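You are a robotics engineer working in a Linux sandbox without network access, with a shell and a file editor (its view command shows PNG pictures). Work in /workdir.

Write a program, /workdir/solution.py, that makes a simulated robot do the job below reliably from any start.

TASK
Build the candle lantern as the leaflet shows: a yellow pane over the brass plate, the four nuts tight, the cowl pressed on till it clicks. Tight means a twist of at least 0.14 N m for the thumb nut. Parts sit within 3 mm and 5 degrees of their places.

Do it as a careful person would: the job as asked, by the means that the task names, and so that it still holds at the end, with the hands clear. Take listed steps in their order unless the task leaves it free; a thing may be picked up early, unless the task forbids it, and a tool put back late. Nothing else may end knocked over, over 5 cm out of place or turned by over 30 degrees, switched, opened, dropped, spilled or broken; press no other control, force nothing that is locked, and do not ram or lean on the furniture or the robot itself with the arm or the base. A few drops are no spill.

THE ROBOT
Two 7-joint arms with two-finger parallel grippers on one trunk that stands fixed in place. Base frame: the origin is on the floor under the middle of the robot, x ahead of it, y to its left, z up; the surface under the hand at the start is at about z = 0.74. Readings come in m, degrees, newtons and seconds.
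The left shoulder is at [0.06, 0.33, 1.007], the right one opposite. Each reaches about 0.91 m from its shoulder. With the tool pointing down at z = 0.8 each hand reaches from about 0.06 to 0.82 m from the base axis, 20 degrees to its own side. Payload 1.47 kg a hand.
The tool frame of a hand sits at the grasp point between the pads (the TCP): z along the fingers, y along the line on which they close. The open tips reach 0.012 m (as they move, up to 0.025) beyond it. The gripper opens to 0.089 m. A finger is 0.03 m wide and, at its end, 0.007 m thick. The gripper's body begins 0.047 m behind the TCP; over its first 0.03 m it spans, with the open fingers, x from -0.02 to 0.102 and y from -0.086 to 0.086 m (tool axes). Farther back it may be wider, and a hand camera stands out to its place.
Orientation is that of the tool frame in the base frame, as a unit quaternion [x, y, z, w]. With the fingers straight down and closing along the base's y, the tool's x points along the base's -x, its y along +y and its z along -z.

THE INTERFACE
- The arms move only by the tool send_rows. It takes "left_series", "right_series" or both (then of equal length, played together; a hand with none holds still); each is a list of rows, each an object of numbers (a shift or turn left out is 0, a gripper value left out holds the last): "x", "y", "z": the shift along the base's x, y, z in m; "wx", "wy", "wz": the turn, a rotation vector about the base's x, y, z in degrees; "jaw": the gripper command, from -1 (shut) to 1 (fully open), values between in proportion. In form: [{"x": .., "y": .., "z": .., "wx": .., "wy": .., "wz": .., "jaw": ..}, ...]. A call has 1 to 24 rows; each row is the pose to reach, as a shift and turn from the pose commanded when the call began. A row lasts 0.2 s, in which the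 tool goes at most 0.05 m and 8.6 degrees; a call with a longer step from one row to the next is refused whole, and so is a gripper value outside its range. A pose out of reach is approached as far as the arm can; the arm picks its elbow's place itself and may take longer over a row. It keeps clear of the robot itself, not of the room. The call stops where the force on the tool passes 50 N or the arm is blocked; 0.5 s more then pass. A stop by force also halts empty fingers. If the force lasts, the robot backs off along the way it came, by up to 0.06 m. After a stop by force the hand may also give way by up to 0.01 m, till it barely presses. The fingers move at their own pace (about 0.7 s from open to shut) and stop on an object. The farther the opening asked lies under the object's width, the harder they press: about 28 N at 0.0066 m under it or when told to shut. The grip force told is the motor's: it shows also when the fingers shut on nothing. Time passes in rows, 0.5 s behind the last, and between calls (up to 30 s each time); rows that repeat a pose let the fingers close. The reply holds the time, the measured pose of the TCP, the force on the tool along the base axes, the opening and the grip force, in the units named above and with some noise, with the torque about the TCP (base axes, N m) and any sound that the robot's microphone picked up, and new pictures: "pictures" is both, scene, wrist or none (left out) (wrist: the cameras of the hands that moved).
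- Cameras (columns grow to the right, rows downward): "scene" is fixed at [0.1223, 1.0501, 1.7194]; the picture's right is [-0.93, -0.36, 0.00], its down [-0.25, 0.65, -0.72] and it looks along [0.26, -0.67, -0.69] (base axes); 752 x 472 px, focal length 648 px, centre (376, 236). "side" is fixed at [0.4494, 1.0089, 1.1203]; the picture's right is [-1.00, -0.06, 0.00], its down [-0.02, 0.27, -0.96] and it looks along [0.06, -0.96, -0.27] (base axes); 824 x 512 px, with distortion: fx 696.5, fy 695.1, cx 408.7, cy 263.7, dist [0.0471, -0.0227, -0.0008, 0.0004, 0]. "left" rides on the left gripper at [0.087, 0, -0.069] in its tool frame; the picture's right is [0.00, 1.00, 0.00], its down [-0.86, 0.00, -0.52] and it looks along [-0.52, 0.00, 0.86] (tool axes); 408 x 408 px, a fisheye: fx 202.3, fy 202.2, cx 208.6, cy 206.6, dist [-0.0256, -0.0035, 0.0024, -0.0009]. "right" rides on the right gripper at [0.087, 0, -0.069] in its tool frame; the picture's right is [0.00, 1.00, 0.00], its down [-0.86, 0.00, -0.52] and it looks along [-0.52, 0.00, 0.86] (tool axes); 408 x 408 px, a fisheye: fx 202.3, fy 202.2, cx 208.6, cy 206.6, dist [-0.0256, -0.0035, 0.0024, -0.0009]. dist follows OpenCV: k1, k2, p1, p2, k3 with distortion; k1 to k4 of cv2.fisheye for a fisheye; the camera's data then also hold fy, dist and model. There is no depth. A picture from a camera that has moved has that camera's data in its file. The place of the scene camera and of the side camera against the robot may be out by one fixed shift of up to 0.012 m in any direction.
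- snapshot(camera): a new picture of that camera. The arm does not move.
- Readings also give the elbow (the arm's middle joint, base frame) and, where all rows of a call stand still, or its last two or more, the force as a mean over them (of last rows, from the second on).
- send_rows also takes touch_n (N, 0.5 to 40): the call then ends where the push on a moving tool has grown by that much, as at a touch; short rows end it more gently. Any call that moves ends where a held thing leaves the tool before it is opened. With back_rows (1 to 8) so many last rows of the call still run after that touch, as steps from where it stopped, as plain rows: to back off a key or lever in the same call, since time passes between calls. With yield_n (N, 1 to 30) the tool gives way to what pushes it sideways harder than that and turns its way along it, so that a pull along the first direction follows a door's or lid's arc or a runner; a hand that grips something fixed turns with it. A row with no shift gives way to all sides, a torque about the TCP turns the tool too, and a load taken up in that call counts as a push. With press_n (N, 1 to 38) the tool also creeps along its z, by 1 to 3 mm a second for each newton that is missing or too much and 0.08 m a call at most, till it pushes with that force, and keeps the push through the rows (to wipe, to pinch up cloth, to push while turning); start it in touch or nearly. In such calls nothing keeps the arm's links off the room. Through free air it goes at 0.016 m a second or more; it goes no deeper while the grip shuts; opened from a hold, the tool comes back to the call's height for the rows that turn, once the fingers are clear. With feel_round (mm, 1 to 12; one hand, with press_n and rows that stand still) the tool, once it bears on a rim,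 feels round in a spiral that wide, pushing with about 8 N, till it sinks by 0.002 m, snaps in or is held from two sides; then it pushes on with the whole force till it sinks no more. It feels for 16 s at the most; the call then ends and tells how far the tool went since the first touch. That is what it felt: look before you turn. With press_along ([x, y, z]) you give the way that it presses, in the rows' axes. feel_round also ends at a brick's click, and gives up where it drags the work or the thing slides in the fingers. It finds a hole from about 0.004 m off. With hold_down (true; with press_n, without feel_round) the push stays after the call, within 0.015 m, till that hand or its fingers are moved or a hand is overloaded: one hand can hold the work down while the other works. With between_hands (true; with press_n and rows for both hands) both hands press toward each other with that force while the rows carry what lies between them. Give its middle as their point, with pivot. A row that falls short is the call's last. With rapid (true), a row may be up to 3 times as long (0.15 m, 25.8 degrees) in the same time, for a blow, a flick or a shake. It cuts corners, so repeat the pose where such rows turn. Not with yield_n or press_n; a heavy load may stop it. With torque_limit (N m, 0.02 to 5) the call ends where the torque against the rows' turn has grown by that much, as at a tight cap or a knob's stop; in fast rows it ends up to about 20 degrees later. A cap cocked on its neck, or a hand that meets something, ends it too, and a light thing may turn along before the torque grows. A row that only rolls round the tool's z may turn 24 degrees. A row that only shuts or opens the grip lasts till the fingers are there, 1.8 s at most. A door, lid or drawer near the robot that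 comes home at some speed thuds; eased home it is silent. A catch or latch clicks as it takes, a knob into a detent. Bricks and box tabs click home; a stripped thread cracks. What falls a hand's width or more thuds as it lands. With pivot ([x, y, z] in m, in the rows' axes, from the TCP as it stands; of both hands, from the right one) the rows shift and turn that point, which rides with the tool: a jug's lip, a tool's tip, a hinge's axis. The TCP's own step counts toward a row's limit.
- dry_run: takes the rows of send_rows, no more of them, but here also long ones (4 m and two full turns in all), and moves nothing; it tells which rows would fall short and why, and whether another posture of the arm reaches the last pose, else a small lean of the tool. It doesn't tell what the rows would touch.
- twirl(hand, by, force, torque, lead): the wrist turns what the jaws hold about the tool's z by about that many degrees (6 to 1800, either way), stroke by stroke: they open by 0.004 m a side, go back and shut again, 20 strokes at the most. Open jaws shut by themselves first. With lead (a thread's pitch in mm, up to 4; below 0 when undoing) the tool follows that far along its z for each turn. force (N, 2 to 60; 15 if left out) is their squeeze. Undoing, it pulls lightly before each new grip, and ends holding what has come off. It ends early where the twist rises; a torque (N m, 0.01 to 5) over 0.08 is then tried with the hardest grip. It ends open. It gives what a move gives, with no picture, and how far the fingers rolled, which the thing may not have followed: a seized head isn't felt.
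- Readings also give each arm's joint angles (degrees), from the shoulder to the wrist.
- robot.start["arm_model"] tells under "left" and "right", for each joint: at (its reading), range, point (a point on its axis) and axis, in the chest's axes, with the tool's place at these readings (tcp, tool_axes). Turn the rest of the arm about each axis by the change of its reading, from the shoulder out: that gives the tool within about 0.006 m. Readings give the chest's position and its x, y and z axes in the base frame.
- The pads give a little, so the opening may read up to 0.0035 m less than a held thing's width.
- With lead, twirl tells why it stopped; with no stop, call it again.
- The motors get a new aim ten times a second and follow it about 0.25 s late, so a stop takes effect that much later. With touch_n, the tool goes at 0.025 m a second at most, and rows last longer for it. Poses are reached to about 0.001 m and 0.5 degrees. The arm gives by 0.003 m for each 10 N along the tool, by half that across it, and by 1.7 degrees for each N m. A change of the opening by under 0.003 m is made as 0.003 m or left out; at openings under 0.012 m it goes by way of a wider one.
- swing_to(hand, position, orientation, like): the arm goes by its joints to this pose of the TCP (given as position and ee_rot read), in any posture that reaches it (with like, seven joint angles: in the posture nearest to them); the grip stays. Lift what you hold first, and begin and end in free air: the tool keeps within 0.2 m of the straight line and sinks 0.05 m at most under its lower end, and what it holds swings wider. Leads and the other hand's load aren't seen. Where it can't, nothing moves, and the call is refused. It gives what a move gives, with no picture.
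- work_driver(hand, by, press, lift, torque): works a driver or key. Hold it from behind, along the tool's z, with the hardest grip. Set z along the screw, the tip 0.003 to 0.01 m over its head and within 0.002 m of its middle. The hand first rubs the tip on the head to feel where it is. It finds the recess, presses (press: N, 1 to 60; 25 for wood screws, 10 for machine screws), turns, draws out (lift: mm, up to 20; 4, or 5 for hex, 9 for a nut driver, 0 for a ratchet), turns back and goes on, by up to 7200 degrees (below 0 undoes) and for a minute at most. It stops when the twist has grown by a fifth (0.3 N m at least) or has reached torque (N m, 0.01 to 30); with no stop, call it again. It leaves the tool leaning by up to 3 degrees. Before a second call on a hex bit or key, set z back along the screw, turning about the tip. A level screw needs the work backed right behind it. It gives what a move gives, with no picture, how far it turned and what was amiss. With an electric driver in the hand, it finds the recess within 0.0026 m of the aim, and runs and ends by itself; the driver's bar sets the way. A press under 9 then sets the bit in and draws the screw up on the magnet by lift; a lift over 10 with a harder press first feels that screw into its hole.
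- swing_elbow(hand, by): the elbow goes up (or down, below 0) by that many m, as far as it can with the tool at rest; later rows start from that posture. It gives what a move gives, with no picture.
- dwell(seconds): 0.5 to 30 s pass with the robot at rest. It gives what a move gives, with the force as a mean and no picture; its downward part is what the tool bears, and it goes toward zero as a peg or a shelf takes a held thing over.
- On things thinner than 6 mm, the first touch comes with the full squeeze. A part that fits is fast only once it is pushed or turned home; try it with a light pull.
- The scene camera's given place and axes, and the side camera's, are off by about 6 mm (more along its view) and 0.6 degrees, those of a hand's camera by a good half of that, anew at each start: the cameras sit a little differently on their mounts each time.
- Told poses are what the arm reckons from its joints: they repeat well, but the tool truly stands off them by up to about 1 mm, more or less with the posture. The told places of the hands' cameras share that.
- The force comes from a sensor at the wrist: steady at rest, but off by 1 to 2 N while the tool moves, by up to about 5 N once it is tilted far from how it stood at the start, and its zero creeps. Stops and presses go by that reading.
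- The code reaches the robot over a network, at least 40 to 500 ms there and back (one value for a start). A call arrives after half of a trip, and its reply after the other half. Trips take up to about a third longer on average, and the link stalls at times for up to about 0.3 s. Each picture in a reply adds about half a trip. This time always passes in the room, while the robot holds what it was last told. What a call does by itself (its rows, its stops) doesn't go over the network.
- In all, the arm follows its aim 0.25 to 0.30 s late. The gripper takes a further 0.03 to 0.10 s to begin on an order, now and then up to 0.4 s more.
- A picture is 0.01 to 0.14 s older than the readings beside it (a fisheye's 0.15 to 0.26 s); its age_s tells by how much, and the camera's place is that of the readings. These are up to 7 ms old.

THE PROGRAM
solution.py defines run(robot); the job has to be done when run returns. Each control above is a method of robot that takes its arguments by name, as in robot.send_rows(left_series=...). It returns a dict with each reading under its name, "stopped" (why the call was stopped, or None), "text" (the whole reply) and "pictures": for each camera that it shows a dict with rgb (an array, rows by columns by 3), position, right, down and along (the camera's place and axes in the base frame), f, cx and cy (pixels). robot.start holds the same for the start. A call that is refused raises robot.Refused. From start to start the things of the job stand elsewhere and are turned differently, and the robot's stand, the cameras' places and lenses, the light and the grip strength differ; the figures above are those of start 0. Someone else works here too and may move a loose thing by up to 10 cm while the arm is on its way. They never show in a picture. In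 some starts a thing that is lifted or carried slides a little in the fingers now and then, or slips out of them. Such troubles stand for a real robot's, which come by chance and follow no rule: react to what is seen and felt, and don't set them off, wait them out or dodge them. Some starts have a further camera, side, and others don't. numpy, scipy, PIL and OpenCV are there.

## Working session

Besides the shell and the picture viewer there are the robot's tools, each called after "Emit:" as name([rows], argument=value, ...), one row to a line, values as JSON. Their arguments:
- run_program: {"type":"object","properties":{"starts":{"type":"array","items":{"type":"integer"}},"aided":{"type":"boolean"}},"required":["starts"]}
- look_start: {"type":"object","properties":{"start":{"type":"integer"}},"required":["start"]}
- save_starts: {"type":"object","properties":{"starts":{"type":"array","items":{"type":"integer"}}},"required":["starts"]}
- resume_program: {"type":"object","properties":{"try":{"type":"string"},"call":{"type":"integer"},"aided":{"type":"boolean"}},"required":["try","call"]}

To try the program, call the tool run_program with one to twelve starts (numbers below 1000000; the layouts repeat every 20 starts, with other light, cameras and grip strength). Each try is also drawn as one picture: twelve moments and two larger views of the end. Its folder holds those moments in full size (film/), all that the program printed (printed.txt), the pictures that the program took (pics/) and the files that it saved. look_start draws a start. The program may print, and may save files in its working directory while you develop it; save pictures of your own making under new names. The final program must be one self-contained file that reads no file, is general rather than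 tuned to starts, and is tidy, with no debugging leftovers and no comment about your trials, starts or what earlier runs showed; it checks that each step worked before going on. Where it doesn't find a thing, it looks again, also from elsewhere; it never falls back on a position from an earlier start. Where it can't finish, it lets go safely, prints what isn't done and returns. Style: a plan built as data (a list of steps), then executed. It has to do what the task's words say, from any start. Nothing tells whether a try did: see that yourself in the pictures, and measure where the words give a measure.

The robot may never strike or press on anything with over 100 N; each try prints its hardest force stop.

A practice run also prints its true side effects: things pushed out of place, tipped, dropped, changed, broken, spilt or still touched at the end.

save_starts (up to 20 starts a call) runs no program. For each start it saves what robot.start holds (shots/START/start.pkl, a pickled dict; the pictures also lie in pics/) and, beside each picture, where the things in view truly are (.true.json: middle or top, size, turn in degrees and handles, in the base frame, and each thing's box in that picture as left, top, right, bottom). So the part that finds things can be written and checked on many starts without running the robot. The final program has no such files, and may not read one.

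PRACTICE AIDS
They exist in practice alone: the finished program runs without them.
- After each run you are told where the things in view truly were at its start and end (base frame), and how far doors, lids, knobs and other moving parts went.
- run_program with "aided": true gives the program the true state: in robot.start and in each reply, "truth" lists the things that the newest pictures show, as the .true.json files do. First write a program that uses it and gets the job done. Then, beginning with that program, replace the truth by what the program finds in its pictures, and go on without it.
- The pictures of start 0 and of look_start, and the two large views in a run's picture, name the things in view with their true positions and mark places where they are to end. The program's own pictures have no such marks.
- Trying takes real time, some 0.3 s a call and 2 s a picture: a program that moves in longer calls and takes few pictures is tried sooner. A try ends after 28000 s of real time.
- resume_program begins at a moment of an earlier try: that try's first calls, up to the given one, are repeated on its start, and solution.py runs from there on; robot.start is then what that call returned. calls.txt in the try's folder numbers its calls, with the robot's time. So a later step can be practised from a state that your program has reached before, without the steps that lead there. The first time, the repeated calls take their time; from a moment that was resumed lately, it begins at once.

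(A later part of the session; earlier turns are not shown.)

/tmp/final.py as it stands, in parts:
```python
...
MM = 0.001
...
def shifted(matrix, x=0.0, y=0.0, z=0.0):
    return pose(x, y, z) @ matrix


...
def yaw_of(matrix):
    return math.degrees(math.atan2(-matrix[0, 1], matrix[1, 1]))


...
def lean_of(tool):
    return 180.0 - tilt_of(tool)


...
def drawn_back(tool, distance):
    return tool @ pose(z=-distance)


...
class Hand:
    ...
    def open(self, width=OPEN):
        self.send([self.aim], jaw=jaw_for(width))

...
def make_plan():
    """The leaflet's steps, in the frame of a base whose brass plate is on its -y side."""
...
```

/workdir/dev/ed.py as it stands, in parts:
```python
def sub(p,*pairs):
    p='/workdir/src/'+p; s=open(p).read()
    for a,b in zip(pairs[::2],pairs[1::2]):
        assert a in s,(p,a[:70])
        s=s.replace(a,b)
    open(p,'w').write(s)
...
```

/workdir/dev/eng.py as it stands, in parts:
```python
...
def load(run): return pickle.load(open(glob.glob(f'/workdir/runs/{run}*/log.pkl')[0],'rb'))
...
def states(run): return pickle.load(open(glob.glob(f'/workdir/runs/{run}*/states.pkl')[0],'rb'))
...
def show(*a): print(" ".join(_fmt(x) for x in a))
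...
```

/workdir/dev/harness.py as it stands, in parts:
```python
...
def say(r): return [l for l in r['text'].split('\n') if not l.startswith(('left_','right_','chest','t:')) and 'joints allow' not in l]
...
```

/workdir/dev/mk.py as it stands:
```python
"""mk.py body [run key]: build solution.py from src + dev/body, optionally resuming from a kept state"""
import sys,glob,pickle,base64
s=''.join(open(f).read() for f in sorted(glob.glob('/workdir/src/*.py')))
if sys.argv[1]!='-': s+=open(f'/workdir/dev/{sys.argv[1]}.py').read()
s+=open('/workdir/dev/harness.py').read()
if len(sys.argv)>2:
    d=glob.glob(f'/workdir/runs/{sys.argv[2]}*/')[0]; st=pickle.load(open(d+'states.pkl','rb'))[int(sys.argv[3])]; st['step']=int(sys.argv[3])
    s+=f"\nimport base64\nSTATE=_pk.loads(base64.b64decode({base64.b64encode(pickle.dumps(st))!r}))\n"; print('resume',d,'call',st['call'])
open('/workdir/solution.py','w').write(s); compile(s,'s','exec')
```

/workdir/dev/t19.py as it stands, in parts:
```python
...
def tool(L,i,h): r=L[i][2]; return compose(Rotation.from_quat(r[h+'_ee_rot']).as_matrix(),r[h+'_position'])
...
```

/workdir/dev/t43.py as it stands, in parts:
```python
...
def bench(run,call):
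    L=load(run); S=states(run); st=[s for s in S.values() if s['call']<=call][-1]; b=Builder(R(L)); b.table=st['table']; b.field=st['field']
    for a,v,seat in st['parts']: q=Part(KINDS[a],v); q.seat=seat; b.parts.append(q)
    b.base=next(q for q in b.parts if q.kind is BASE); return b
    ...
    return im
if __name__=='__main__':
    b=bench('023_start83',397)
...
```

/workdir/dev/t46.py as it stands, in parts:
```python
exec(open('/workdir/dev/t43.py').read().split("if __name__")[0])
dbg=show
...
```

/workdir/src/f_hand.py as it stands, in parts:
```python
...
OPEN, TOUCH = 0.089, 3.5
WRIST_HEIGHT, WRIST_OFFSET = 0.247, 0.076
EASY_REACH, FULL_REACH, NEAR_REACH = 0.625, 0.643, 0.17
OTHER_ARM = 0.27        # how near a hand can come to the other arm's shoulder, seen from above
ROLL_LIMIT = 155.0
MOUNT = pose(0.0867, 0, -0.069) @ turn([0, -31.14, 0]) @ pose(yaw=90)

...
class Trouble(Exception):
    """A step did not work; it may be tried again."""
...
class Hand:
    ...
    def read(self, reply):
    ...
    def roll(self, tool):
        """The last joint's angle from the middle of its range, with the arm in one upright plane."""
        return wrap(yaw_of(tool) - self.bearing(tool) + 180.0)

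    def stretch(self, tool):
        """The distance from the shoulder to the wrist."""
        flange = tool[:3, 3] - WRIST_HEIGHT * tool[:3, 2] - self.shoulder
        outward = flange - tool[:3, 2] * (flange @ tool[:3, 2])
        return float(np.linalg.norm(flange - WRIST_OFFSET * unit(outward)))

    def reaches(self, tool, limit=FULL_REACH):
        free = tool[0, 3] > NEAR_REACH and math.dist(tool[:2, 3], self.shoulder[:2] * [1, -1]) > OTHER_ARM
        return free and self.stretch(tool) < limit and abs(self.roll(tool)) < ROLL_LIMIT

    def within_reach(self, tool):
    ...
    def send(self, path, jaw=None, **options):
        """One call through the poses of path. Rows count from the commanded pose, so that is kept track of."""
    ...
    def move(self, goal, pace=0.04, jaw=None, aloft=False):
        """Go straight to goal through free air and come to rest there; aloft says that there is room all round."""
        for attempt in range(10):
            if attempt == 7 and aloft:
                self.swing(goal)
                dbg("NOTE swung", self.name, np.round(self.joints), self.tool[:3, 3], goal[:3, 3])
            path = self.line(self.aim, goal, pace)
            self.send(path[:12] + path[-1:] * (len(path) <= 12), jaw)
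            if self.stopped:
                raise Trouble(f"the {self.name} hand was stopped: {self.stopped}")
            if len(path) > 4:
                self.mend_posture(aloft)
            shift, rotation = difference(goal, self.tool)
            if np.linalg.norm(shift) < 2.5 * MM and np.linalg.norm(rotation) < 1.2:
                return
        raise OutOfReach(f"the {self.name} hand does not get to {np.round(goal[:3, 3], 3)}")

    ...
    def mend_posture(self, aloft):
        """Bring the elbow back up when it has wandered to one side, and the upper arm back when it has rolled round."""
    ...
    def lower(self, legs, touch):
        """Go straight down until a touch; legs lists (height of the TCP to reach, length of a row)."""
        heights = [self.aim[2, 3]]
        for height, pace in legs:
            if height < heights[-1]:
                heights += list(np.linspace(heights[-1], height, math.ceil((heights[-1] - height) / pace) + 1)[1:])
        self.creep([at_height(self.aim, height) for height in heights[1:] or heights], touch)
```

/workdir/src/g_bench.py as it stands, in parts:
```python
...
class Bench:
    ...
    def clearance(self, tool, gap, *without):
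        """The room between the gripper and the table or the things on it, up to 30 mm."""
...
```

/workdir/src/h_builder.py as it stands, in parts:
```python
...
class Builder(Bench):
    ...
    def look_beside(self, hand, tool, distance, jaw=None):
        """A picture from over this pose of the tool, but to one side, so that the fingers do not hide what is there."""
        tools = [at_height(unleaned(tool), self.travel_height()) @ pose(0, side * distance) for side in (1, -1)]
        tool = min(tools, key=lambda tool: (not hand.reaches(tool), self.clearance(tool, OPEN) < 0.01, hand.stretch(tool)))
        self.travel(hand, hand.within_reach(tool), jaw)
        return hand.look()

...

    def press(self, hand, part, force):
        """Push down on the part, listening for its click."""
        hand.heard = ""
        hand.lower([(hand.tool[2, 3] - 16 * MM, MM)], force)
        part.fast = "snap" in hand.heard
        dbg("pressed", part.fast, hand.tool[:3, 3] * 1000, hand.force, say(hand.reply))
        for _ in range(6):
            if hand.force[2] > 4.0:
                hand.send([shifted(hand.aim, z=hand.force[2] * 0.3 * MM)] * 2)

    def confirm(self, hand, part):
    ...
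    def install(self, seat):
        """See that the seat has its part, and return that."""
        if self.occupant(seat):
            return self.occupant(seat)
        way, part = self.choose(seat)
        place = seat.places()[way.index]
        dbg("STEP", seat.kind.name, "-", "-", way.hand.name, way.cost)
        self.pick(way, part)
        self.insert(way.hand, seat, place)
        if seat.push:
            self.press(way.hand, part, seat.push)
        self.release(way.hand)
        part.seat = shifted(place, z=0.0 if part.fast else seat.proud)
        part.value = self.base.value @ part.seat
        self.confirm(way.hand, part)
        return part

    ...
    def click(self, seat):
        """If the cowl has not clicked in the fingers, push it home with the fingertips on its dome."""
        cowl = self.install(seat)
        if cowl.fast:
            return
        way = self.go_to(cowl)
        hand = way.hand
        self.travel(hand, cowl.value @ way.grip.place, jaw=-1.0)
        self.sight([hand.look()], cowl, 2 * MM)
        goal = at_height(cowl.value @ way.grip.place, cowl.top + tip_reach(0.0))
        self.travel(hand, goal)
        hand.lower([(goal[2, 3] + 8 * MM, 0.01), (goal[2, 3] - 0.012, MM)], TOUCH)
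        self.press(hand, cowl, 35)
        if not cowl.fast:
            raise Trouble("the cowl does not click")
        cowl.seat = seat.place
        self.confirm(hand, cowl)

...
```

```bash
cd /workdir && n=$(grep -n "STEP cowl" runs/028_start161/dbg.txt | head -1 | cut -d: -f1); tail -n +$n runs/028_start161/dbg.txt | grep -v "settled\|lantern" | cut -c1-230 | head -34; echo; n=$(grep -n "TROUBLE" runs/028_start155/dbg.txt | head -1 | cut -d: -f1); tail -n +$((n-8)) runs/028_start155/dbg.txt | cut -c1-170 | head -48
```

```text
814: STEP cowl - - right 4.403
816: sight [cowl [686.56 -90.99 739.43] yaw 44.50 n [ 0. -0.] sup 0.98/47] 0.8 [ 0.86 -0.41 -0.  ]
819: sight [cowl [686.57 -90.88 739.69] yaw 44.50 n [0.01 0.  ] sup 0.99/144] 0.82 [0.01 0.11 0.26]
822: shut 0.0352 [-0.5 -0.4  0.2]
822: LIFT cowl 1611 [ 0.69 -0.09  0.77]
826: held  0 [-0.25  0.97  0.3 ] [cowl [-0.09  0.97 29.71] yaw 165.00 n [-0.04  0.02] sup 1.00/62]
826: error [  1.39  -1.07 -39.2 ] [-0.16  0.01 -0.28]
829: held  0 [-0.15  0.98  0.19] [cowl [ 0.01  0.98 29.6 ] yaw 165.00 n [-0.03  0.02] sup 0.97/64]
829: error [ -0.38   0.39 -14.97] [-0.11 -0.01  0.11]
832: lowered, short -0.03026 [ 0.  -0.4  0.7] [ 0.03 -0.05 -0.01] True
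832: lowered, short -0.03026 [ 0.  -0.4  0.7] [ 0.03 -0.05 -0.01] True
833: pressed False [599.1  86.5 917.6] [-5.1 -4.6 19.7] []
834: heard snap
840: confirm [cowl [599.89  86.41 888.61] yaw 52.02 n [0.14 0.07] sup 0.92/85] 0.78 [ 1.08 -0.93 -0.25  0.    0.    0.  ]
840: KEEP 23
849: pressed False [600.1  85.6 936.5] [-9.   3.5 22.3] []
853: TROUBLE Trouble the cowl does not click 
860: pressed False [601.4  84.7 936.5] [-9.1  3.8 22.4] []
864: TROUBLE Trouble the cowl does not click 
871: pressed False [602.4  83.9 936.5] [-6.9  3.8 22. ] []
874: TROUBLE Trouble the cowl does not click 
881: pressed False [602.1  83.5 936.6] [-7.2  3.6 22. ] []
884: TROUBLE Trouble the cowl does not click 
891: pressed False [602.8  83.1 936.4] [-8.4  3.8 22.1] []
895: TROUBLE Trouble the cowl does not click 
902: pressed False [603.5  83.1 936.5] [-7.1  3.6 22.2] []
906: TROUBLE Trouble the cowl does not click 
913: pressed False [604.   83.9 936.7] [-6.3  3.5 21.7] []
916: TROUBLE Trouble the cowl does not click 
923: pressed False [603.5  82.8 936.5] [-8.7  3.7 22.3] []
927: TROUBLE Trouble the cowl does not click 

596: drawn 6/0.5 7/0.5 9/0.5 12/0.5 13/0.5 13/0.5 16/0.5 16/0.5 19/0.8 22/0.8
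601: lantern [base [524.9  221.61 740.1 ] yaw -26.49 n [ 0.09 -0.11] sup 0.97/131] 0.88
601: confirm [nut [504.43 282.87 853.31] yaw 93.51 n [ 0.09 -0.11] sup 0.87/71] 0.72 [-0.21  0.01  0.06  0.    0.    0.  ]
601: NOTE nut True 2166 [ 0.33  1.18 -0.79]
601: KEEP 19
601: STEP nut - - right 5.059
606: sight [nut [ 245.93 -244.2   739.99] yaw -0.50 n [-0. -0.] sup 0.94/48] 0.9 [ 0.54  0.22 -0.09]
609: sight [nut [ 245.63 -244.28  739.91] yaw -0.50 n [-0. -0.] sup 0.84/128] 0.74 [-0.29 -0.08 -0.08]
612: TROUBLE Lost the fingers met something on the way to the nut 
622: NOTE hunt [nut [ 245.81 -244.18  740.04] yaw -163.87 n [-0. -0.] sup 0.90/144] tilt 0 0.8 0.91  
632: NOTE hunt [nut [ 246.07 -244.22  740.1 ] yaw -35.28 n [-0.   -0.01] sup 0.89/288] tilt 0 0.81 0.9  
632: STEP nut - - right 5.072
634: sight [nut [ 245.75 -244.42  740.07] yaw -35.28 n [-0.   -0.01] sup 0.98/48] 0.92 [-0.32 -0.2  -0.02]
637: sight [nut [ 245.49 -244.15  739.89] yaw -35.28 n [-0. -0.] sup 0.91/128] 0.74 [-0.26  0.26 -0.19]
640: TROUBLE Lost the fingers met something on the way to the nut 
650: NOTE hunt [nut [ 245.85 -244.34  740.09] yaw -39.83 n [-0. -0.] sup 0.87/141] tilt 0 0.78 0.91  
660: NOTE hunt [nut [ 245.96 -244.23  740.18] yaw -34.47 n [-0.01 -0.  ] sup 0.89/285] tilt 0 0.8 0.91  
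660: STEP nut - - right 5.059
663: sight [nut [ 245.94 -244.14  740.09] yaw -34.47 n [-0.01 -0.  ] sup 0.96/48] 0.9 [-0.02  0.09 -0.09]
666: sight [nut [ 245.61 -244.12  739.93] yaw -34.47 n [-0.01 -0.  ] sup 0.91/128] 0.74 [-0.32  0.02 -0.15]
669: TROUBLE Lost the fingers met something on the way to the nut 
679: NOTE hunt [nut [ 245.69 -244.35  740.02] yaw -50.66 n [-0. -0.] sup 0.87/144] tilt 0 0.79 0.91  
689: NOTE hunt [nut [ 245.94 -244.29  740.02] yaw -16.92 n [-0.  0.] sup 0.89/285] tilt 0 0.82 0.91  
689: STEP nut - - right 5.029
691: sight [nut [ 245.92 -244.29  740.02] yaw -16.92 n [0. 0.] sup 0.98/48] 0.91 [-0.02 -0.    0.  ]
694: sight [nut [ 245.67 -244.3   740.07] yaw -16.92 n [0. 0.] sup 0.89/128] 0.73 [-0.25 -0.01  0.05]
697: shut 0.0205 [ 0.1 -0.2  1. ]
697: LIFT nut 1468 [ 0.25 -0.24  0.77]
699: TROUBLE Trouble the right hand was stopped: stopped in row 5 (right hand): the arm was blocked; the commanded pose is now the measured one 
700: TROUBLE Trouble the right hand was stopped: stopped in row 3 (right hand): the arm was blocked (forearm on something outside); the commanded pose is now the measured
701: TROUBLE Trouble the right hand was stopped: stopped in row 2 (right hand): the arm was blocked (forearm on something outside); the commanded pose is now the measured
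702: TROUBLE Trouble the right hand was stopped: stopped in row 1 (right hand): the arm was blocked (forearm on something outside); the commanded pose is now the measured
707: unwound right [ 34. -13.   1. 133.   0.  61.  20.] [ 0.39 -0.11  0.96] None
710: put down, short -0.4336
723: STEP nut - - left 3.395
729: unwound left [ 41. -11.   2. 127.   0.  64.  43.] [0.36 0.05 0.98] None
731: sight [nut [ 384.54 -104.33  740.27] yaw -0.00 n [ 0. -0.] sup 0.83/48] 0.91 [-0.15  0.66 -0.08]
734: sight [nut [ 384.25 -104.59  740.12] yaw -0.00 n [ 0.01 -0.  ] sup 0.86/129] 0.76 [-0.29 -0.25 -0.15]
737: shut 0.0215 [0.3 0.1 0. ]
737: LIFT nut 1554 [ 0.38 -0.1   0.77]
741: held  -2 [-0.36  0.23 -0.57] [nut [-0.2   0.23 27.81] yaw -180.00 n [-0.21 -0.  ] sup 1.00/43]
741: lantern [base [524.69 220.43 739.92] yaw -26.53 n [-0.05 -0.02] sup 0.64/109] 0.83
741: error [ -0.95  -1.02 -44.84] [-0.02  0.03 -0.4 ]
744: held  -2 [-0.34  0.25 -0.57] [nut [-0.18  0.25 27.81] yaw 180.00 n [-0.22  0.  ] sup 1.00/46]
744: lantern [base [524.75 220.5  740.1 ] yaw -26.52 n [-0.   -0.05] sup 0.67/212] 0.85
744: error [  0.03  -0.12 -15.5 ] [-0.03  0.06 -0.39]
744: settled 0 0.1803 [-0.03  0.06 -0.39]
745: lowered, short -0.2044 [-0.3 -0.1  0.3] [ 0.05 -0.05  0.01] True
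```

View /workdir/runs/028_start155/film.png

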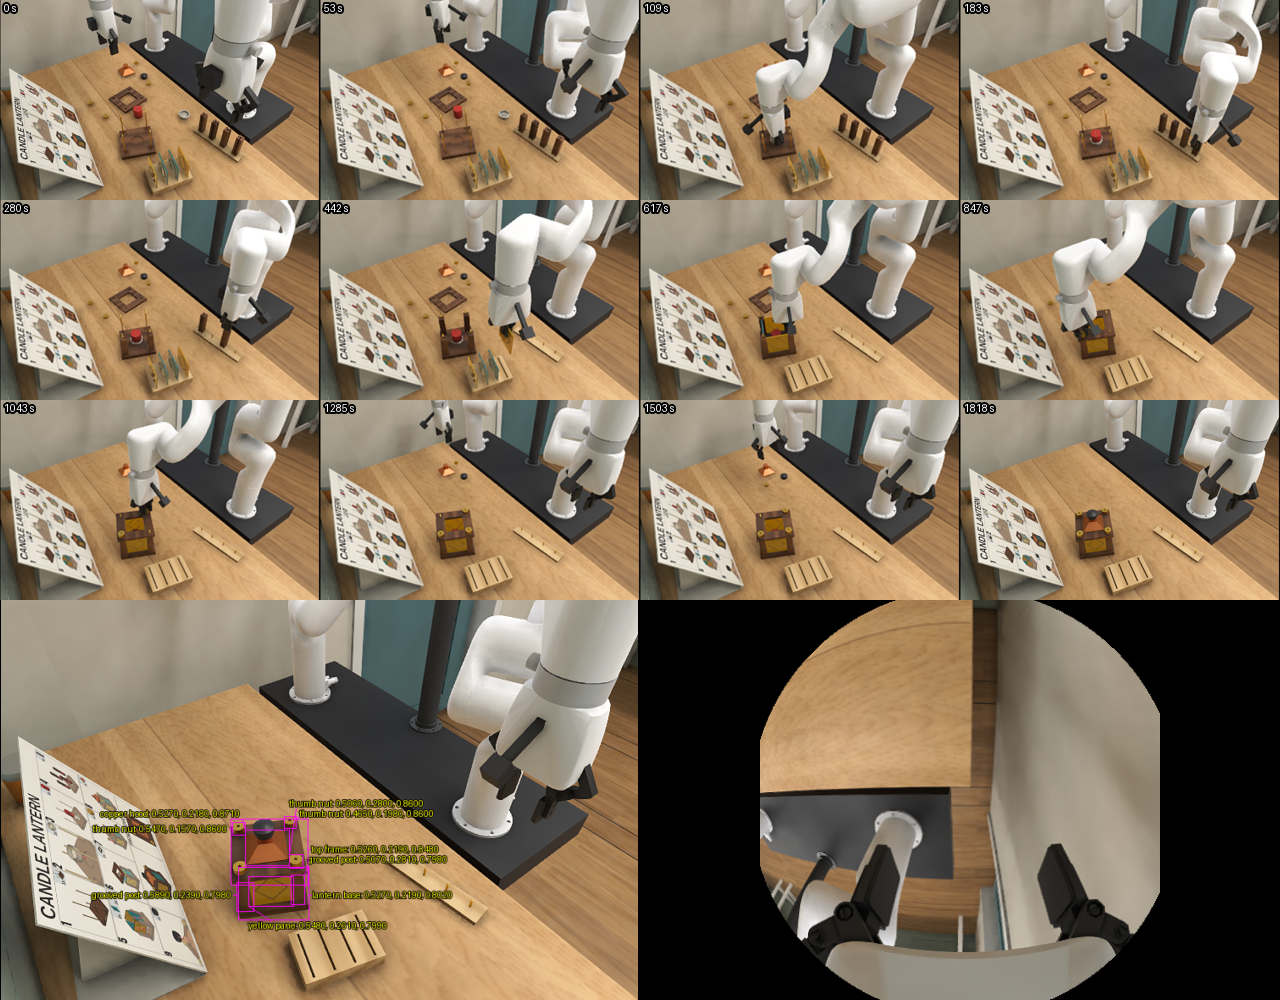

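```bash
cd /workdir && cat dev/jt.py dev/t44.py; python dev/jt.py 028_start155 right 600 712 3 | cut -c1-170 | awk 'NR<14 || /^ *(69[0-9]|70[0-9])/'; python dev/t44.py 028_start161 833 834 835 848 849 850 | cut -c1-420;  python dev/t44.py 028_start155 611 699 700 | cut -c1-500
```

```text
"""jt.py RUN hand from to [step]: joints over calls"""
exec(open('/workdir/dev/eng.py').read())
L=load(sys.argv[1]); h=sys.argv[2]; last=None
for i in range(int(sys.argv[3]),min(len(L),int(sys.argv[4])+1)):
    k,kw,r=L[i]
    if isinstance(r,dict) and h+'_position' in r:
        J=np.round(r[h+'_joint angles']).astype(int)
        if last is None or np.abs(J-last).max()>(int(sys.argv[5]) if len(sys.argv)>5 else 3) or r['stopped']:
            T=compose(Rotation.from_quat(r[h+'_ee_rot']).as_matrix(),r[h+'_position'])
            print(i,k[:7],(T[:3,3]*100).round().astype(int),f"y{yaw_of(T):.0f} l{lean_of(T):.0f}",J,'el',(np.array(r[h+'_elbow'])*100).round().astype(int),(r['stopped'] or '')[28:60]); last=J
    elif not isinstance(r,dict): print(i,k,r[1][:80])
exec(open('/workdir/dev/eng.py').read())
L=load(sys.argv[1])
for i in map(int,sys.argv[2:]):
    r=L[i][2]
    print(i,L[i][0],[l for l in r['text'].split('\n') if not l.startswith(('left_','right_','chest','t:'))] if isinstance(r,dict) else r)
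600 send_ro [ 28 -50 105] y-180 l0 [-30 -40  -5 137  -3  83 -34] el [ -7 -26 127] 
604 send_ro [ 25 -28  92] y180 l0 [-12 -67  23 167  21  78  -7] el [-18 -26 117] 
605 swing_e [ 25 -28  92] y180 l0 [ -1 -63  13 168  12  76   2] el [-18 -31 118] 
607 send_ro [ 25 -24  92] y180 l0 [  3 -61  19 166  17  74   8] el [-17 -33 119] 
608 send_ro [ 25 -24  80] y180 l0 [  8 -41  27 180  27  42   8] el [-10 -33 126] 
610 send_ro [ 25 -24  79] y180 l0 [ 10 -38  25 180  25  38  10] el [ -8 -33 127] 
611 send_ro [ 25 -24  78] y180 l0 [ 11 -34  24 181  25  33  10] el [ -6 -33 128] 
612 send_ro [ 25 -24  79] y179 l0 [ 11 -38  24 181  24  37  11] el [ -8 -34 127] 
613 send_ro [ 25 -24  92] y179 l0 [  7 -60  16 166  14  73  12] el [-17 -34 120] 
614 send_ro [ 28 -30  92] y86 l0 [-25 -58  29 163  26  74  78] el [-13 -21 120] 
615 swing_e [ 28 -30  92] y86 l0 [ -7 -53  15 164  13  69  91] el [-14 -29 122] 
616 send_ro [ 30 -31  92] y55 l0 [-18 -51  20 162  17  68 114] el [-12 -25 123] 
618 send_ro [ 30 -26  92] y149 l0 [  9 -46   7 161   5  64  42] el [-11 -35 125] 
690 send_ro [ 24 -28  92] y178 l0 [ 19 -63  -4 169  -4  74  20] el [-16 -41 119] 
692 send_ro [ 25 -24  92] y178 l0 [ 23 -58   2 167   1  71  25] el [-14 -42 121] 
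693 send_ro [ 25 -24  80] y178 l0 [ 23 -39   2 181   2  38  25] el [ -7 -38 127] 
696 send_ro [ 25 -24  77] y178 l0 [ 68 -44 -66 177 -64  46  66] el [  4 -52 123] 
698 send_ro [ 25 -24  79] y178 l0 [ 65 -51 -60 177 -58  53  64] el [  1 -54 121] 
699 send_ro [ 25 -25  88] y178 l1 [ 65 -69 -41 171 -40  76  61] el [ -2 -58 115] ): the arm was blocked; the comm
700 send_ro [ 25 -24  90] y178 l1 [ 65 -71 -38 168 -36  80  60] el [ -2 -58 114] ): the arm was blocked (forearm 
701 send_ro [ 25 -25  91] y178 l1 [ 65 -71 -36 167 -35  81  60] el [ -2 -58 114] ): the arm was blocked (forearm 
702 send_ro [ 25 -25  91] y177 l1 [ 64 -71 -36 167 -35  80  60] el [ -3 -58 114] ): the arm was blocked (forearm 
704 send_ro [ 39 -11  93] y-165 l0 [102 -26 -63 135 -26  60  41] el [ 13 -42 128] 
705 swing_e [ 39 -11  93] y-165 l0 [ 88 -18 -51 136 -17  57  33] el [ 10 -39 130] 
706 send_ro [ 39 -11  96] y-165 l0 [ 87 -21 -48 132 -17  63  34] el [ 10 -40 129] 
707 swing_t [ 39 -11  96] y-165 l0 [ 34 -13   1 133   0  61  20] el [  5 -34 130] 
708 send_ro [ 38 -11  93] y-165 l0 [ 34 -12   1 136   1  55  19] el [  5 -33 130] 
709 send_ro [ 39 -10  78] y-165 l0 [ 33   7   2 144   0  29  19] el [ 13 -28 129] 
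833 send_rows ["right joints allow a turn about the tool's z of: [180.0, -190.0]"]
834 send_rows ["right joints allow a turn about the tool's z of: [180.0, -190.0]", 'heard: snap']
835 send_rows ["right joints allow a turn about the tool's z of: [180.0, -190.0]"]
848 send_rows ["left joints allow a turn about the tool's z of: [190.0, -180.0]", "stopped in row 16 (left hand): the force on the tool changed by as much as was asked; the commanded pose now lies on the row's line, as far along as the tool got"]
849 send_rows ["left joints allow a turn about the tool's z of: [190.0, -180.0]"]
850 send_rows ["left joints allow a turn about the tool's z of: [190.0, -180.0]"]
611 send_rows ["right hand out of reach, approached as far as the arm can: row 2 (row 2: the arm would meet the robot's body; short by 0.005 m and 0.0 degrees)", "right joints allow a turn about the tool's z of: [0.0, -190.0]"]
699 send_rows ["right joints allow a turn about the tool's z of: [210.0, -260.0]", 'the right forearm leant on something, up to 52 N', 'hardest press of base, trunk or arm so far: 44 N', 'stops so far: 1', 'stopped in row 5 (right hand): the arm was blocked; the commanded pose is now the measured one']
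700 send_rows ["right joints allow a turn about the tool's z of: [180.0, -270.0]", 'the right forearm leant on something, up to 57 N', 'hardest press of base, trunk or arm so far: 56 N', 'stops so far: 2', 'stopped in row 3 (right hand): the arm was blocked (forearm on something outside); the commanded pose is now the measured one']
```

```bash
cd /workdir && cat > dev/t47.py <<'E'
import pickle,glob,sys,numpy as np,math
from scipy.spatial.transform import Rotation
for d in [d for a in sys.argv[1:] for d in sorted(glob.glob(f'/workdir/runs/{a}*'))]:
    try: L=pickle.load(open(d+'/log.pkl','rb'))
    except Exception: continue
    out=[]; worst={}
    for i,(k,kw,r) in enumerate(L):
        if not isinstance(r,dict) or 'right_position' not in r: continue
        t=r['text']
        for h,s in(('left',1),('right',-1)):
            p=np.array(r[h+'_position']); rad=math.hypot(p[0]-.06,p[1]-.33*s); J=r[h+'_joint angles']; el=r[h+'_elbow']
            R=Rotation.from_quat(r[h+'_ee_rot']).as_matrix(); lean=180-math.degrees(math.acos(R[2,2]))
            if f'{h} hand out of reach' in t and "robot's body" in t and rad<0.3: out.append(f'{i}:{h[0]} body r{rad*1000:.0f} z{p[2]*1000:.0f} l{lean:.0f}')
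            if el[1]*s>worst.get(h,(0,))[0]: worst[h]=(el[1]*s,i,rad)
            if J[3]>worst.get('j4',(0,))[0]: worst['j4']=(J[3],i,rad)
        if 'leant' in t: out.append(f'{i}:LEANT')
    w=[f'{h[0]}el {v[0]:.2f}@{v[1]} r{v[2]:.2f}' for h,v in worst.items() if h!='j4' and v[0]>0.46]
    if worst['j4'][0]>172: w.append('j4 %.0f@%d r%.3f'%worst['j4'])
    if out or w: print(d.split('/')[-1],' '.join(w),'|',', '.join(out[:6]))
E
python dev/t47.py 024 025 026 027 028
```

```text
Traceback (most recent call last):
  File "/workdir/dev/t47.py", line 12, in <module>
    R=Rotation.from_quat(r[h+'_ee_rot']).as_matrix(); lean=180-math.degrees(math.acos(R[2,2]))
                                                                            ~~~~~~~~~^^^^^^^^
ValueError: math domain error
```

```bash
cd /workdir && sed -i 's/math.acos(R\[2,2\])/math.acos(max(-1,R[2,2]))/' dev/t47.py && python dev/t47.py 024 025 026 027 028 | cut -c1-220
```

```text
024_start101 rel 0.46@0 r0.38 | 
024_start105 j4 176@318 r0.235 | 
024_start106 rel 0.46@0 r0.43 | 
024_start108 lel 0.49@744 r0.27 rel 0.47@0 r0.37 | 
025_start112 lel 0.47@58 r0.18 j4 179@64 r0.216 | 
025_start113 lel 0.50@0 r0.35 | 
025_start114 lel 0.47@214 r0.18 rel 0.57@428 r0.23 j4 181@211 r0.181 | 
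025_start115 j4 175@121 r0.226 | 
025_start45 rel 0.49@3 r0.35 j4 176@326 r0.235 | 
025_start58 lel 0.48@0 r0.32 | 
025_start61 rel 0.46@0 r0.37 | 
025_start62 lel 0.47@488 r0.28 | 
025_start79 j4 174@362 r0.243 | 
026_start114 lel 0.47@187 r0.18 rel 0.51@536 r0.20 j4 181@185 r0.180 | 
026_start117 lel 0.48@428 r0.25 | 
026_start119 lel 0.54@763 r0.25 rel 0.49@771 r0.36 j4 181@896 r0.355 | 
026_start121 rel 0.48@0 r0.51 | 
026_start123 rel 0.47@0 r0.37 | 
026_start125 j4 176@320 r0.235 | 
027_start134 lel 0.48@186 r0.18 rel 0.57@636 r0.28 j4 181@184 r0.180 | 
027_start142 lel 0.47@0 r0.39 | 
027_start143 rel 0.47@0 r0.37 | 
027_start145 lel 0.51@0 r0.51 j4 176@504 r0.235 | 
027_start147 j4 175@75 r0.236 | 
027_start148 rel 0.50@0 r0.34 | 
027_start149 lel 0.54@0 r0.31 rel 0.49@651 r0.23 j4 174@582 r0.241 | 
027_start150 lel 0.49@0 r0.33 | 
028_start152 lel 0.53@104 r0.18 j4 179@111 r0.215 | 
028_start154 lel 0.47@199 r0.18 rel 0.50@0 r0.40 j4 181@167 r0.192 | 
028_start155 rel 0.58@700 r0.20 j4 181@693 r0.204 | 611:r body r204 z781 l0, 639:r body r205 z779 l0, 668:r body r205 z775 l0, 699:LEANT, 700:LEANT, 701:LEANT
028_start158 lel 0.53@0 r0.33 | 
028_start159 lel 0.49@148 r0.28 rel 0.46@35 r0.28 j4 174@381 r0.244 | 
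028_start169 rel 0.47@634 r0.23 j4 174@624 r0.241 | 
```

```bash
cd /workdir && python - <<'E'
import pickle,glob,numpy as np,math
from scipy.spatial.transform import Rotation
for run in ('027_start134','028_start154','026_start114','028_start152','025_start115'):
    L=pickle.load(open(f'runs/{run}/log.pkl','rb')); print(run); last=-9
    for i,(k,kw,r) in enumerate(L):
        if not isinstance(r,dict) or 'right_position' not in r: continue
        for h,s in(('left',1),('right',-1)):
            p=np.array(r[h+'_position']); rad=math.hypot(p[0]-.06,p[1]-.33*s); J=np.round(r[h+'_joint angles']).astype(int); el=np.array(r[h+'_elbow'])
            R=Rotation.from_quat(r[h+'_ee_rot']).as_matrix(); lean=180-math.degrees(math.acos(max(-1,R[2,2])))
            if (rad<0.222 and p[2]<0.84 and k=='send_rows' and kw.get(h+'_series',[{}])[0].get('jaw')==-1) or (el[1]*s>0.5 and i-last>1):
                last=i; print(' ',i,h,(p*1000).round(),f'r{rad:.3f} l{lean:.0f} y{math.degrees(math.atan2(-R[0,1],R[1,1])):.0f}',J,el.round(2))
L=pickle.load(open('runs/028_start155/log.pkl','rb')); m=L[0][2]['arm_model']['right']; print({k:np.round(v,3).tolist() for k,v in m.items() if k in('range','point','at')})
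E
```

```text
027_start134
  137 left [258. 245. 827.] r0.216 l0 y101 [ 19 -43   6 177   6  46 -60] [-0.09  0.38  1.26]
  160 left [248. 294. 826.] r0.192 l0 y100 [ 13 -52  -4 181  -4  51 -66] [-0.13  0.38  1.23]
  184 left [239. 343. 827.] r0.180 l0 y-169 [ 20 -65 -37 181 -38  64  32] [-0.16  0.45  1.17]
  543 right [ 238. -416.  769.] r0.197 l0 y150 [ 26 -76 -82 176 -82  77  53] [-0.17 -0.5   1.08]
  545 right [ 238. -416.  926.] r0.197 l0 y150 [ 33 -84 -42 163 -43  97  52] [-0.16 -0.52  1.08]
  636 right [ 336. -378. 1014.] r0.280 l0 y-143 [ 61 -66 -44 140 -39  96  -4] [-0.03 -0.57  1.16]
028_start154
  143 left [258. 245. 827.] r0.216 l0 y101 [ 21 -42   3 177   3  46 -58] [-0.09  0.38  1.26]
  168 left [249. 294. 827.] r0.192 l0 y101 [ 15 -52  -6 181  -7  51 -64] [-0.13  0.39  1.23]
  197 left [241. 343. 828.] r0.181 l0 y-168 [ 19 -64 -36 181 -36  63  32] [-0.16  0.44  1.18]
  555 right [ 236. -416.  769.] r0.196 l0 y150 [ 22 -64 -77 177 -76  65  50] [-0.16 -0.48  1.14]
026_start114
  135 left [258. 245. 828.] r0.215 l0 y101 [ 21 -43   3 177   3  46 -59] [-0.09  0.38  1.26]
  160 left [249. 294. 827.] r0.192 l0 y100 [ 16 -52  -8 181  -8  52 -64] [-0.13  0.39  1.23]
  185 left [239. 343. 828.] r0.180 l0 y-169 [ 19 -64 -36 181 -36  63  31] [-0.16  0.44  1.17]
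  534 right [ 236. -416.  768.] r0.196 l0 y150 [ 24 -76 -82 177 -82  76  52] [-0.18 -0.49  1.08]
  536 right [ 236. -416.  925.] r0.196 l0 y150 [ 32 -85 -42 163 -42  97  51] [-0.16 -0.51  1.07]
028_start152
  104 left [211. 231. 918.] r0.181 l0 y90 [ 51 -68 -15 170 -15  78 -43] [-0.09  0.53  1.16]
  112 left [250. 229. 782.] r0.216 l0 y90 [ 42 -30 -23 179 -22  31 -50] [-0.    0.42  1.28]
  191 left [280. 304. 828.] r0.221 l0 y-98 [ -9 -42  22 175  20  47  75] [-0.1   0.28  1.26]
025_start115
{'at': [29.23, 1.49, 5.35, 108.23, -0.21, 70.24, -145.45], 'range': [[-175.0, 175.0], [-116.0, 118.0], [-175.0, 175.0], [-3.0, 181.0], [-175.0, 175.0], [-95.0, 178.0], [-175.0, 175.0]], 'point': [[0.06, -0.33, 0.0], [0.06, -0.33, 0.0], [0.067, -0.326, 0.293], [0.11, -0.296, 0.292], [0.397, -0.099, 0.249], [0.397, -0.099, 0.249], [0.459, -0.055, 0.152]]}
```

```bash
cd /workdir && python - <<'E'
exec(open('dev/ed.py').read())
sub('f_hand.py',
'''OTHER_ARM = 0.27        # how near a hand can come to the other arm's shoulder, seen from above
''','''OTHER_ARM = 0.27        # how near a hand can come to the other arm's shoulder, seen from above
OWN_COLUMN = 0.215      # how near the wrist can come to its own shoulder, on a level with it, unless the elbow swings out
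''',
'''        return free and self.stretch(tool) < limit and abs(self.roll(tool)) < ROLL_LIMIT
''','''        cramped = np.linalg.norm((drawn_back(tool, WRIST_HEIGHT)[:3, 3] - self.shoulder) * [1, 1, 2]) < OWN_COLUMN
        return free and not cramped and self.stretch(tool) < limit and abs(self.roll(tool)) < ROLL_LIMIT
''',
'''            if self.stopped:
                raise Trouble(f"the {self.name} hand was stopped: {self.stopped}")
            if len(path) > 4:
                self.mend_posture(aloft)
''','''            stopped = self.stopped
            if stopped or len(path) > 4 or abs(self.elbow[1]) > 0.5:
                self.mend_posture(aloft and not stopped)
            if stopped:
                raise Trouble(f"the {self.name} hand was {stopped}")
''')
sub('g_bench.py')
sub('h_builder.py',
'self.clearance(tool, OPEN) < 0.01, hand.stretch(tool)))','self.clearance(tool, OPEN) < 0.01, abs(hand.stretch(tool) - 0.4)))',
'''    def press(self, hand, part, force):
        """Push down on the part, listening for its click."""
        hand.heard = ""
        hand.lower([(hand.tool[2, 3] - 16 * MM, MM)], force)
        part.fast = "snap" in hand.heard
        dbg("pressed", part.fast, hand.tool[:3, 3] * 1000, hand.force, say(hand.reply))
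        for _ in range(6):
            if hand.force[2] > 4.0:
                hand.send([shifted(hand.aim, z=hand.force[2] * 0.3 * MM)] * 2)
''','''    def press(self, hand, force):
        """Push down with this force and ease off again; returns whether there was a click."""
        hand.heard = ""
        hand.lower([(hand.tool[2, 3] - force * 0.9 * MM, 1.5 * MM)], force)
        dbg("pushed", hand.tool[:3, 3] * 1000, hand.force, say(hand.reply))
        for _ in range(6):
            hand.send([shifted(hand.aim, z=max(0.0, hand.force[2]) * 0.4 * MM)] * 2)
            if hand.force[2] < 4.0:
                break
        dbg("pressed", "snap" in hand.heard, hand.force)
        return "snap" in hand.heard
''',
'            self.press(way.hand, part, seat.push)\n','            part.fast = self.press(way.hand, seat.push)\n',
'        self.press(hand, cowl, 35)\n','        cowl.fast = self.press(hand, 35)\n')
E
grep -h "pressed" runs/02[78]_*/dbg.txt | grep -v 161 | cut -c1-100 | head -24
cat > dev/t48.py <<'E'
"""plan check: for each kept state, the way chosen"""
exec(open('/workdir/dev/t43.py').read().split("if __name__")[0])
dbg=show
class Stop(Exception): pass
for run,call in (('028_start155',601),('027_start134',536),('027_start134',178),('028_start152',100)):
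    b=bench(run,call); S=states(run); i=max(k for k,s in S.items() if s['call']<=call); step=make_plan()[i]
    def pick(way,part): show(run,step.name,'pick',way.hand.name,way.cost,part,'lean',lean_of(part.value@way.grip.place),'yaw',yaw_of(part.value@way.grip.place)); raise Stop
    b.pick=pick
    try: step.action(b,*step.arguments)
    except Stop: pass
    except Exception as e: print(run,step.name,repr(e))
E
python dev/t48.py
```

```text
774: pressed True [551.9 -15.1 914.8] [-5.8 -4.2 19.2] ['heard: snap']
741: pressed True [512.9 205.3 914. ] [-5.9  3.3 19.5] ['heard: snap']
835: pressed True [597.2  89.4 917.1] [-5.  -4.7 17.5] ['heard: snap']
777: pressed True [456.1 169.4 916.2] [-3.8 -7.  17.9] ['heard: snap']
764: pressed True [598.3  31.7 916.4] [-4.3 -3.9 17.2] ['heard: snap']
871: pressed True [612.7  81.9 916.8] [-2.9 -2.3 16.6] ['heard: snap']
974: pressed True [479.6 111.5 916.6] [-4.3 -6.6 22.1] ['heard: snap']
816: pressed True [591.3  52.  916. ] [-3.1 -2.8 17.4] ['heard: snap']
857: pressed True [529.8 118.8 916. ] [-6.3 -6.  17.4] ['heard: snap']
792: pressed True [458.3  22.6 916.3] [-6.4 -6.7 21.8] ['heard: snap']
842: pressed True [566.5 215.1 915.3] [-6.1  2.1 19.2] ['heard: snap']
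795: pressed True [633.8 191.4 917.1] [-8.7  2.1 19.6] ['heard: snap']
799: pressed True [588.8 212.9 916.8] [-6.5  3.9 20.7] ['heard: snap']
807: pressed True [398.6 115.6 916. ] [-4.6 -5.4 22.4] ['heard: snap']
785: pressed True [493.8  70.8 916.3] [-6.1 -5.7 18.7] ['heard: snap']
797: pressed True [553.4 -13.  914.9] [-4.9 -5.1 17.6] ['heard: snap']
855: pressed True [528.  217.6 915. ] [-7.4  1.1 20.2] ['heard: snap', 'hardest press of base, trunk
768: pressed True [418.6   5.3 914.6] [-4.7 -6.5 21.1] ['heard: snap']
772: pressed True [365.1 237.3 914.2] [-7.   2.  23.4] ['heard: snap']
803: pressed True [405.1 136.2 914. ] [-4.5  3.1 19. ] ['heard: snap']
891: pressed True [353.2  42.1 915.7] [-3.8 -4.7 22.5] ['heard: snap']
833: pressed False [599.1  86.5 917.6] [-5.1 -4.6 19.7] []
849: pressed False [600.1  85.6 936.5] [-9.   3.5 22.3] []
860: pressed False [601.4  84.7 936.5] [-9.1  3.8 22.4] []
RELAY nut right 3.85 12 [ 0.37 -0.1 ]
028_start155 nut 4 onto its rod pick right 3.85 [nut [ 245.39 -244.42  740.07] yaw -0.50 n [-0. -0.] sup 0.00/0] lean 12 yaw 179.5
STEP nut - - right 2.77
027_start134 nut 3 onto its rod pick right 2.77 [nut [396.   136.02 739.73] yaw -0.50 n [-0.  0.] sup 0.00/0] lean 0.001127 yaw -120.5
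STEP post - - left 1.333
027_start134 post 4 over its rod pick left 1.333 [post [238.67 343.04 750.  ] yaw -77.49 n [0.08 0.09] sup 0.00/0] lean 0.1207 yaw -167.5
STEP dish - - left 2.935
028_start152 the dish into the recess pick left 2.935 [dish [552.82 172.04 740.27] yaw -0.50 n [0.03 0.  ] sup 0.00/0] lean 0.03088 yaw 164.5
```

```bash
cd /workdir && python dev/final.py /tmp/final.py && python dev/mk.py -; rm -rf runs/01[0-2]_*/pics runs/00*_*/pics; df -h /workdir | tail -1
```

```text
2168 lines 111271 bytes; longest 144 over140 3 over120 57
/dev/vda        252G   14G   68G  17% /
```

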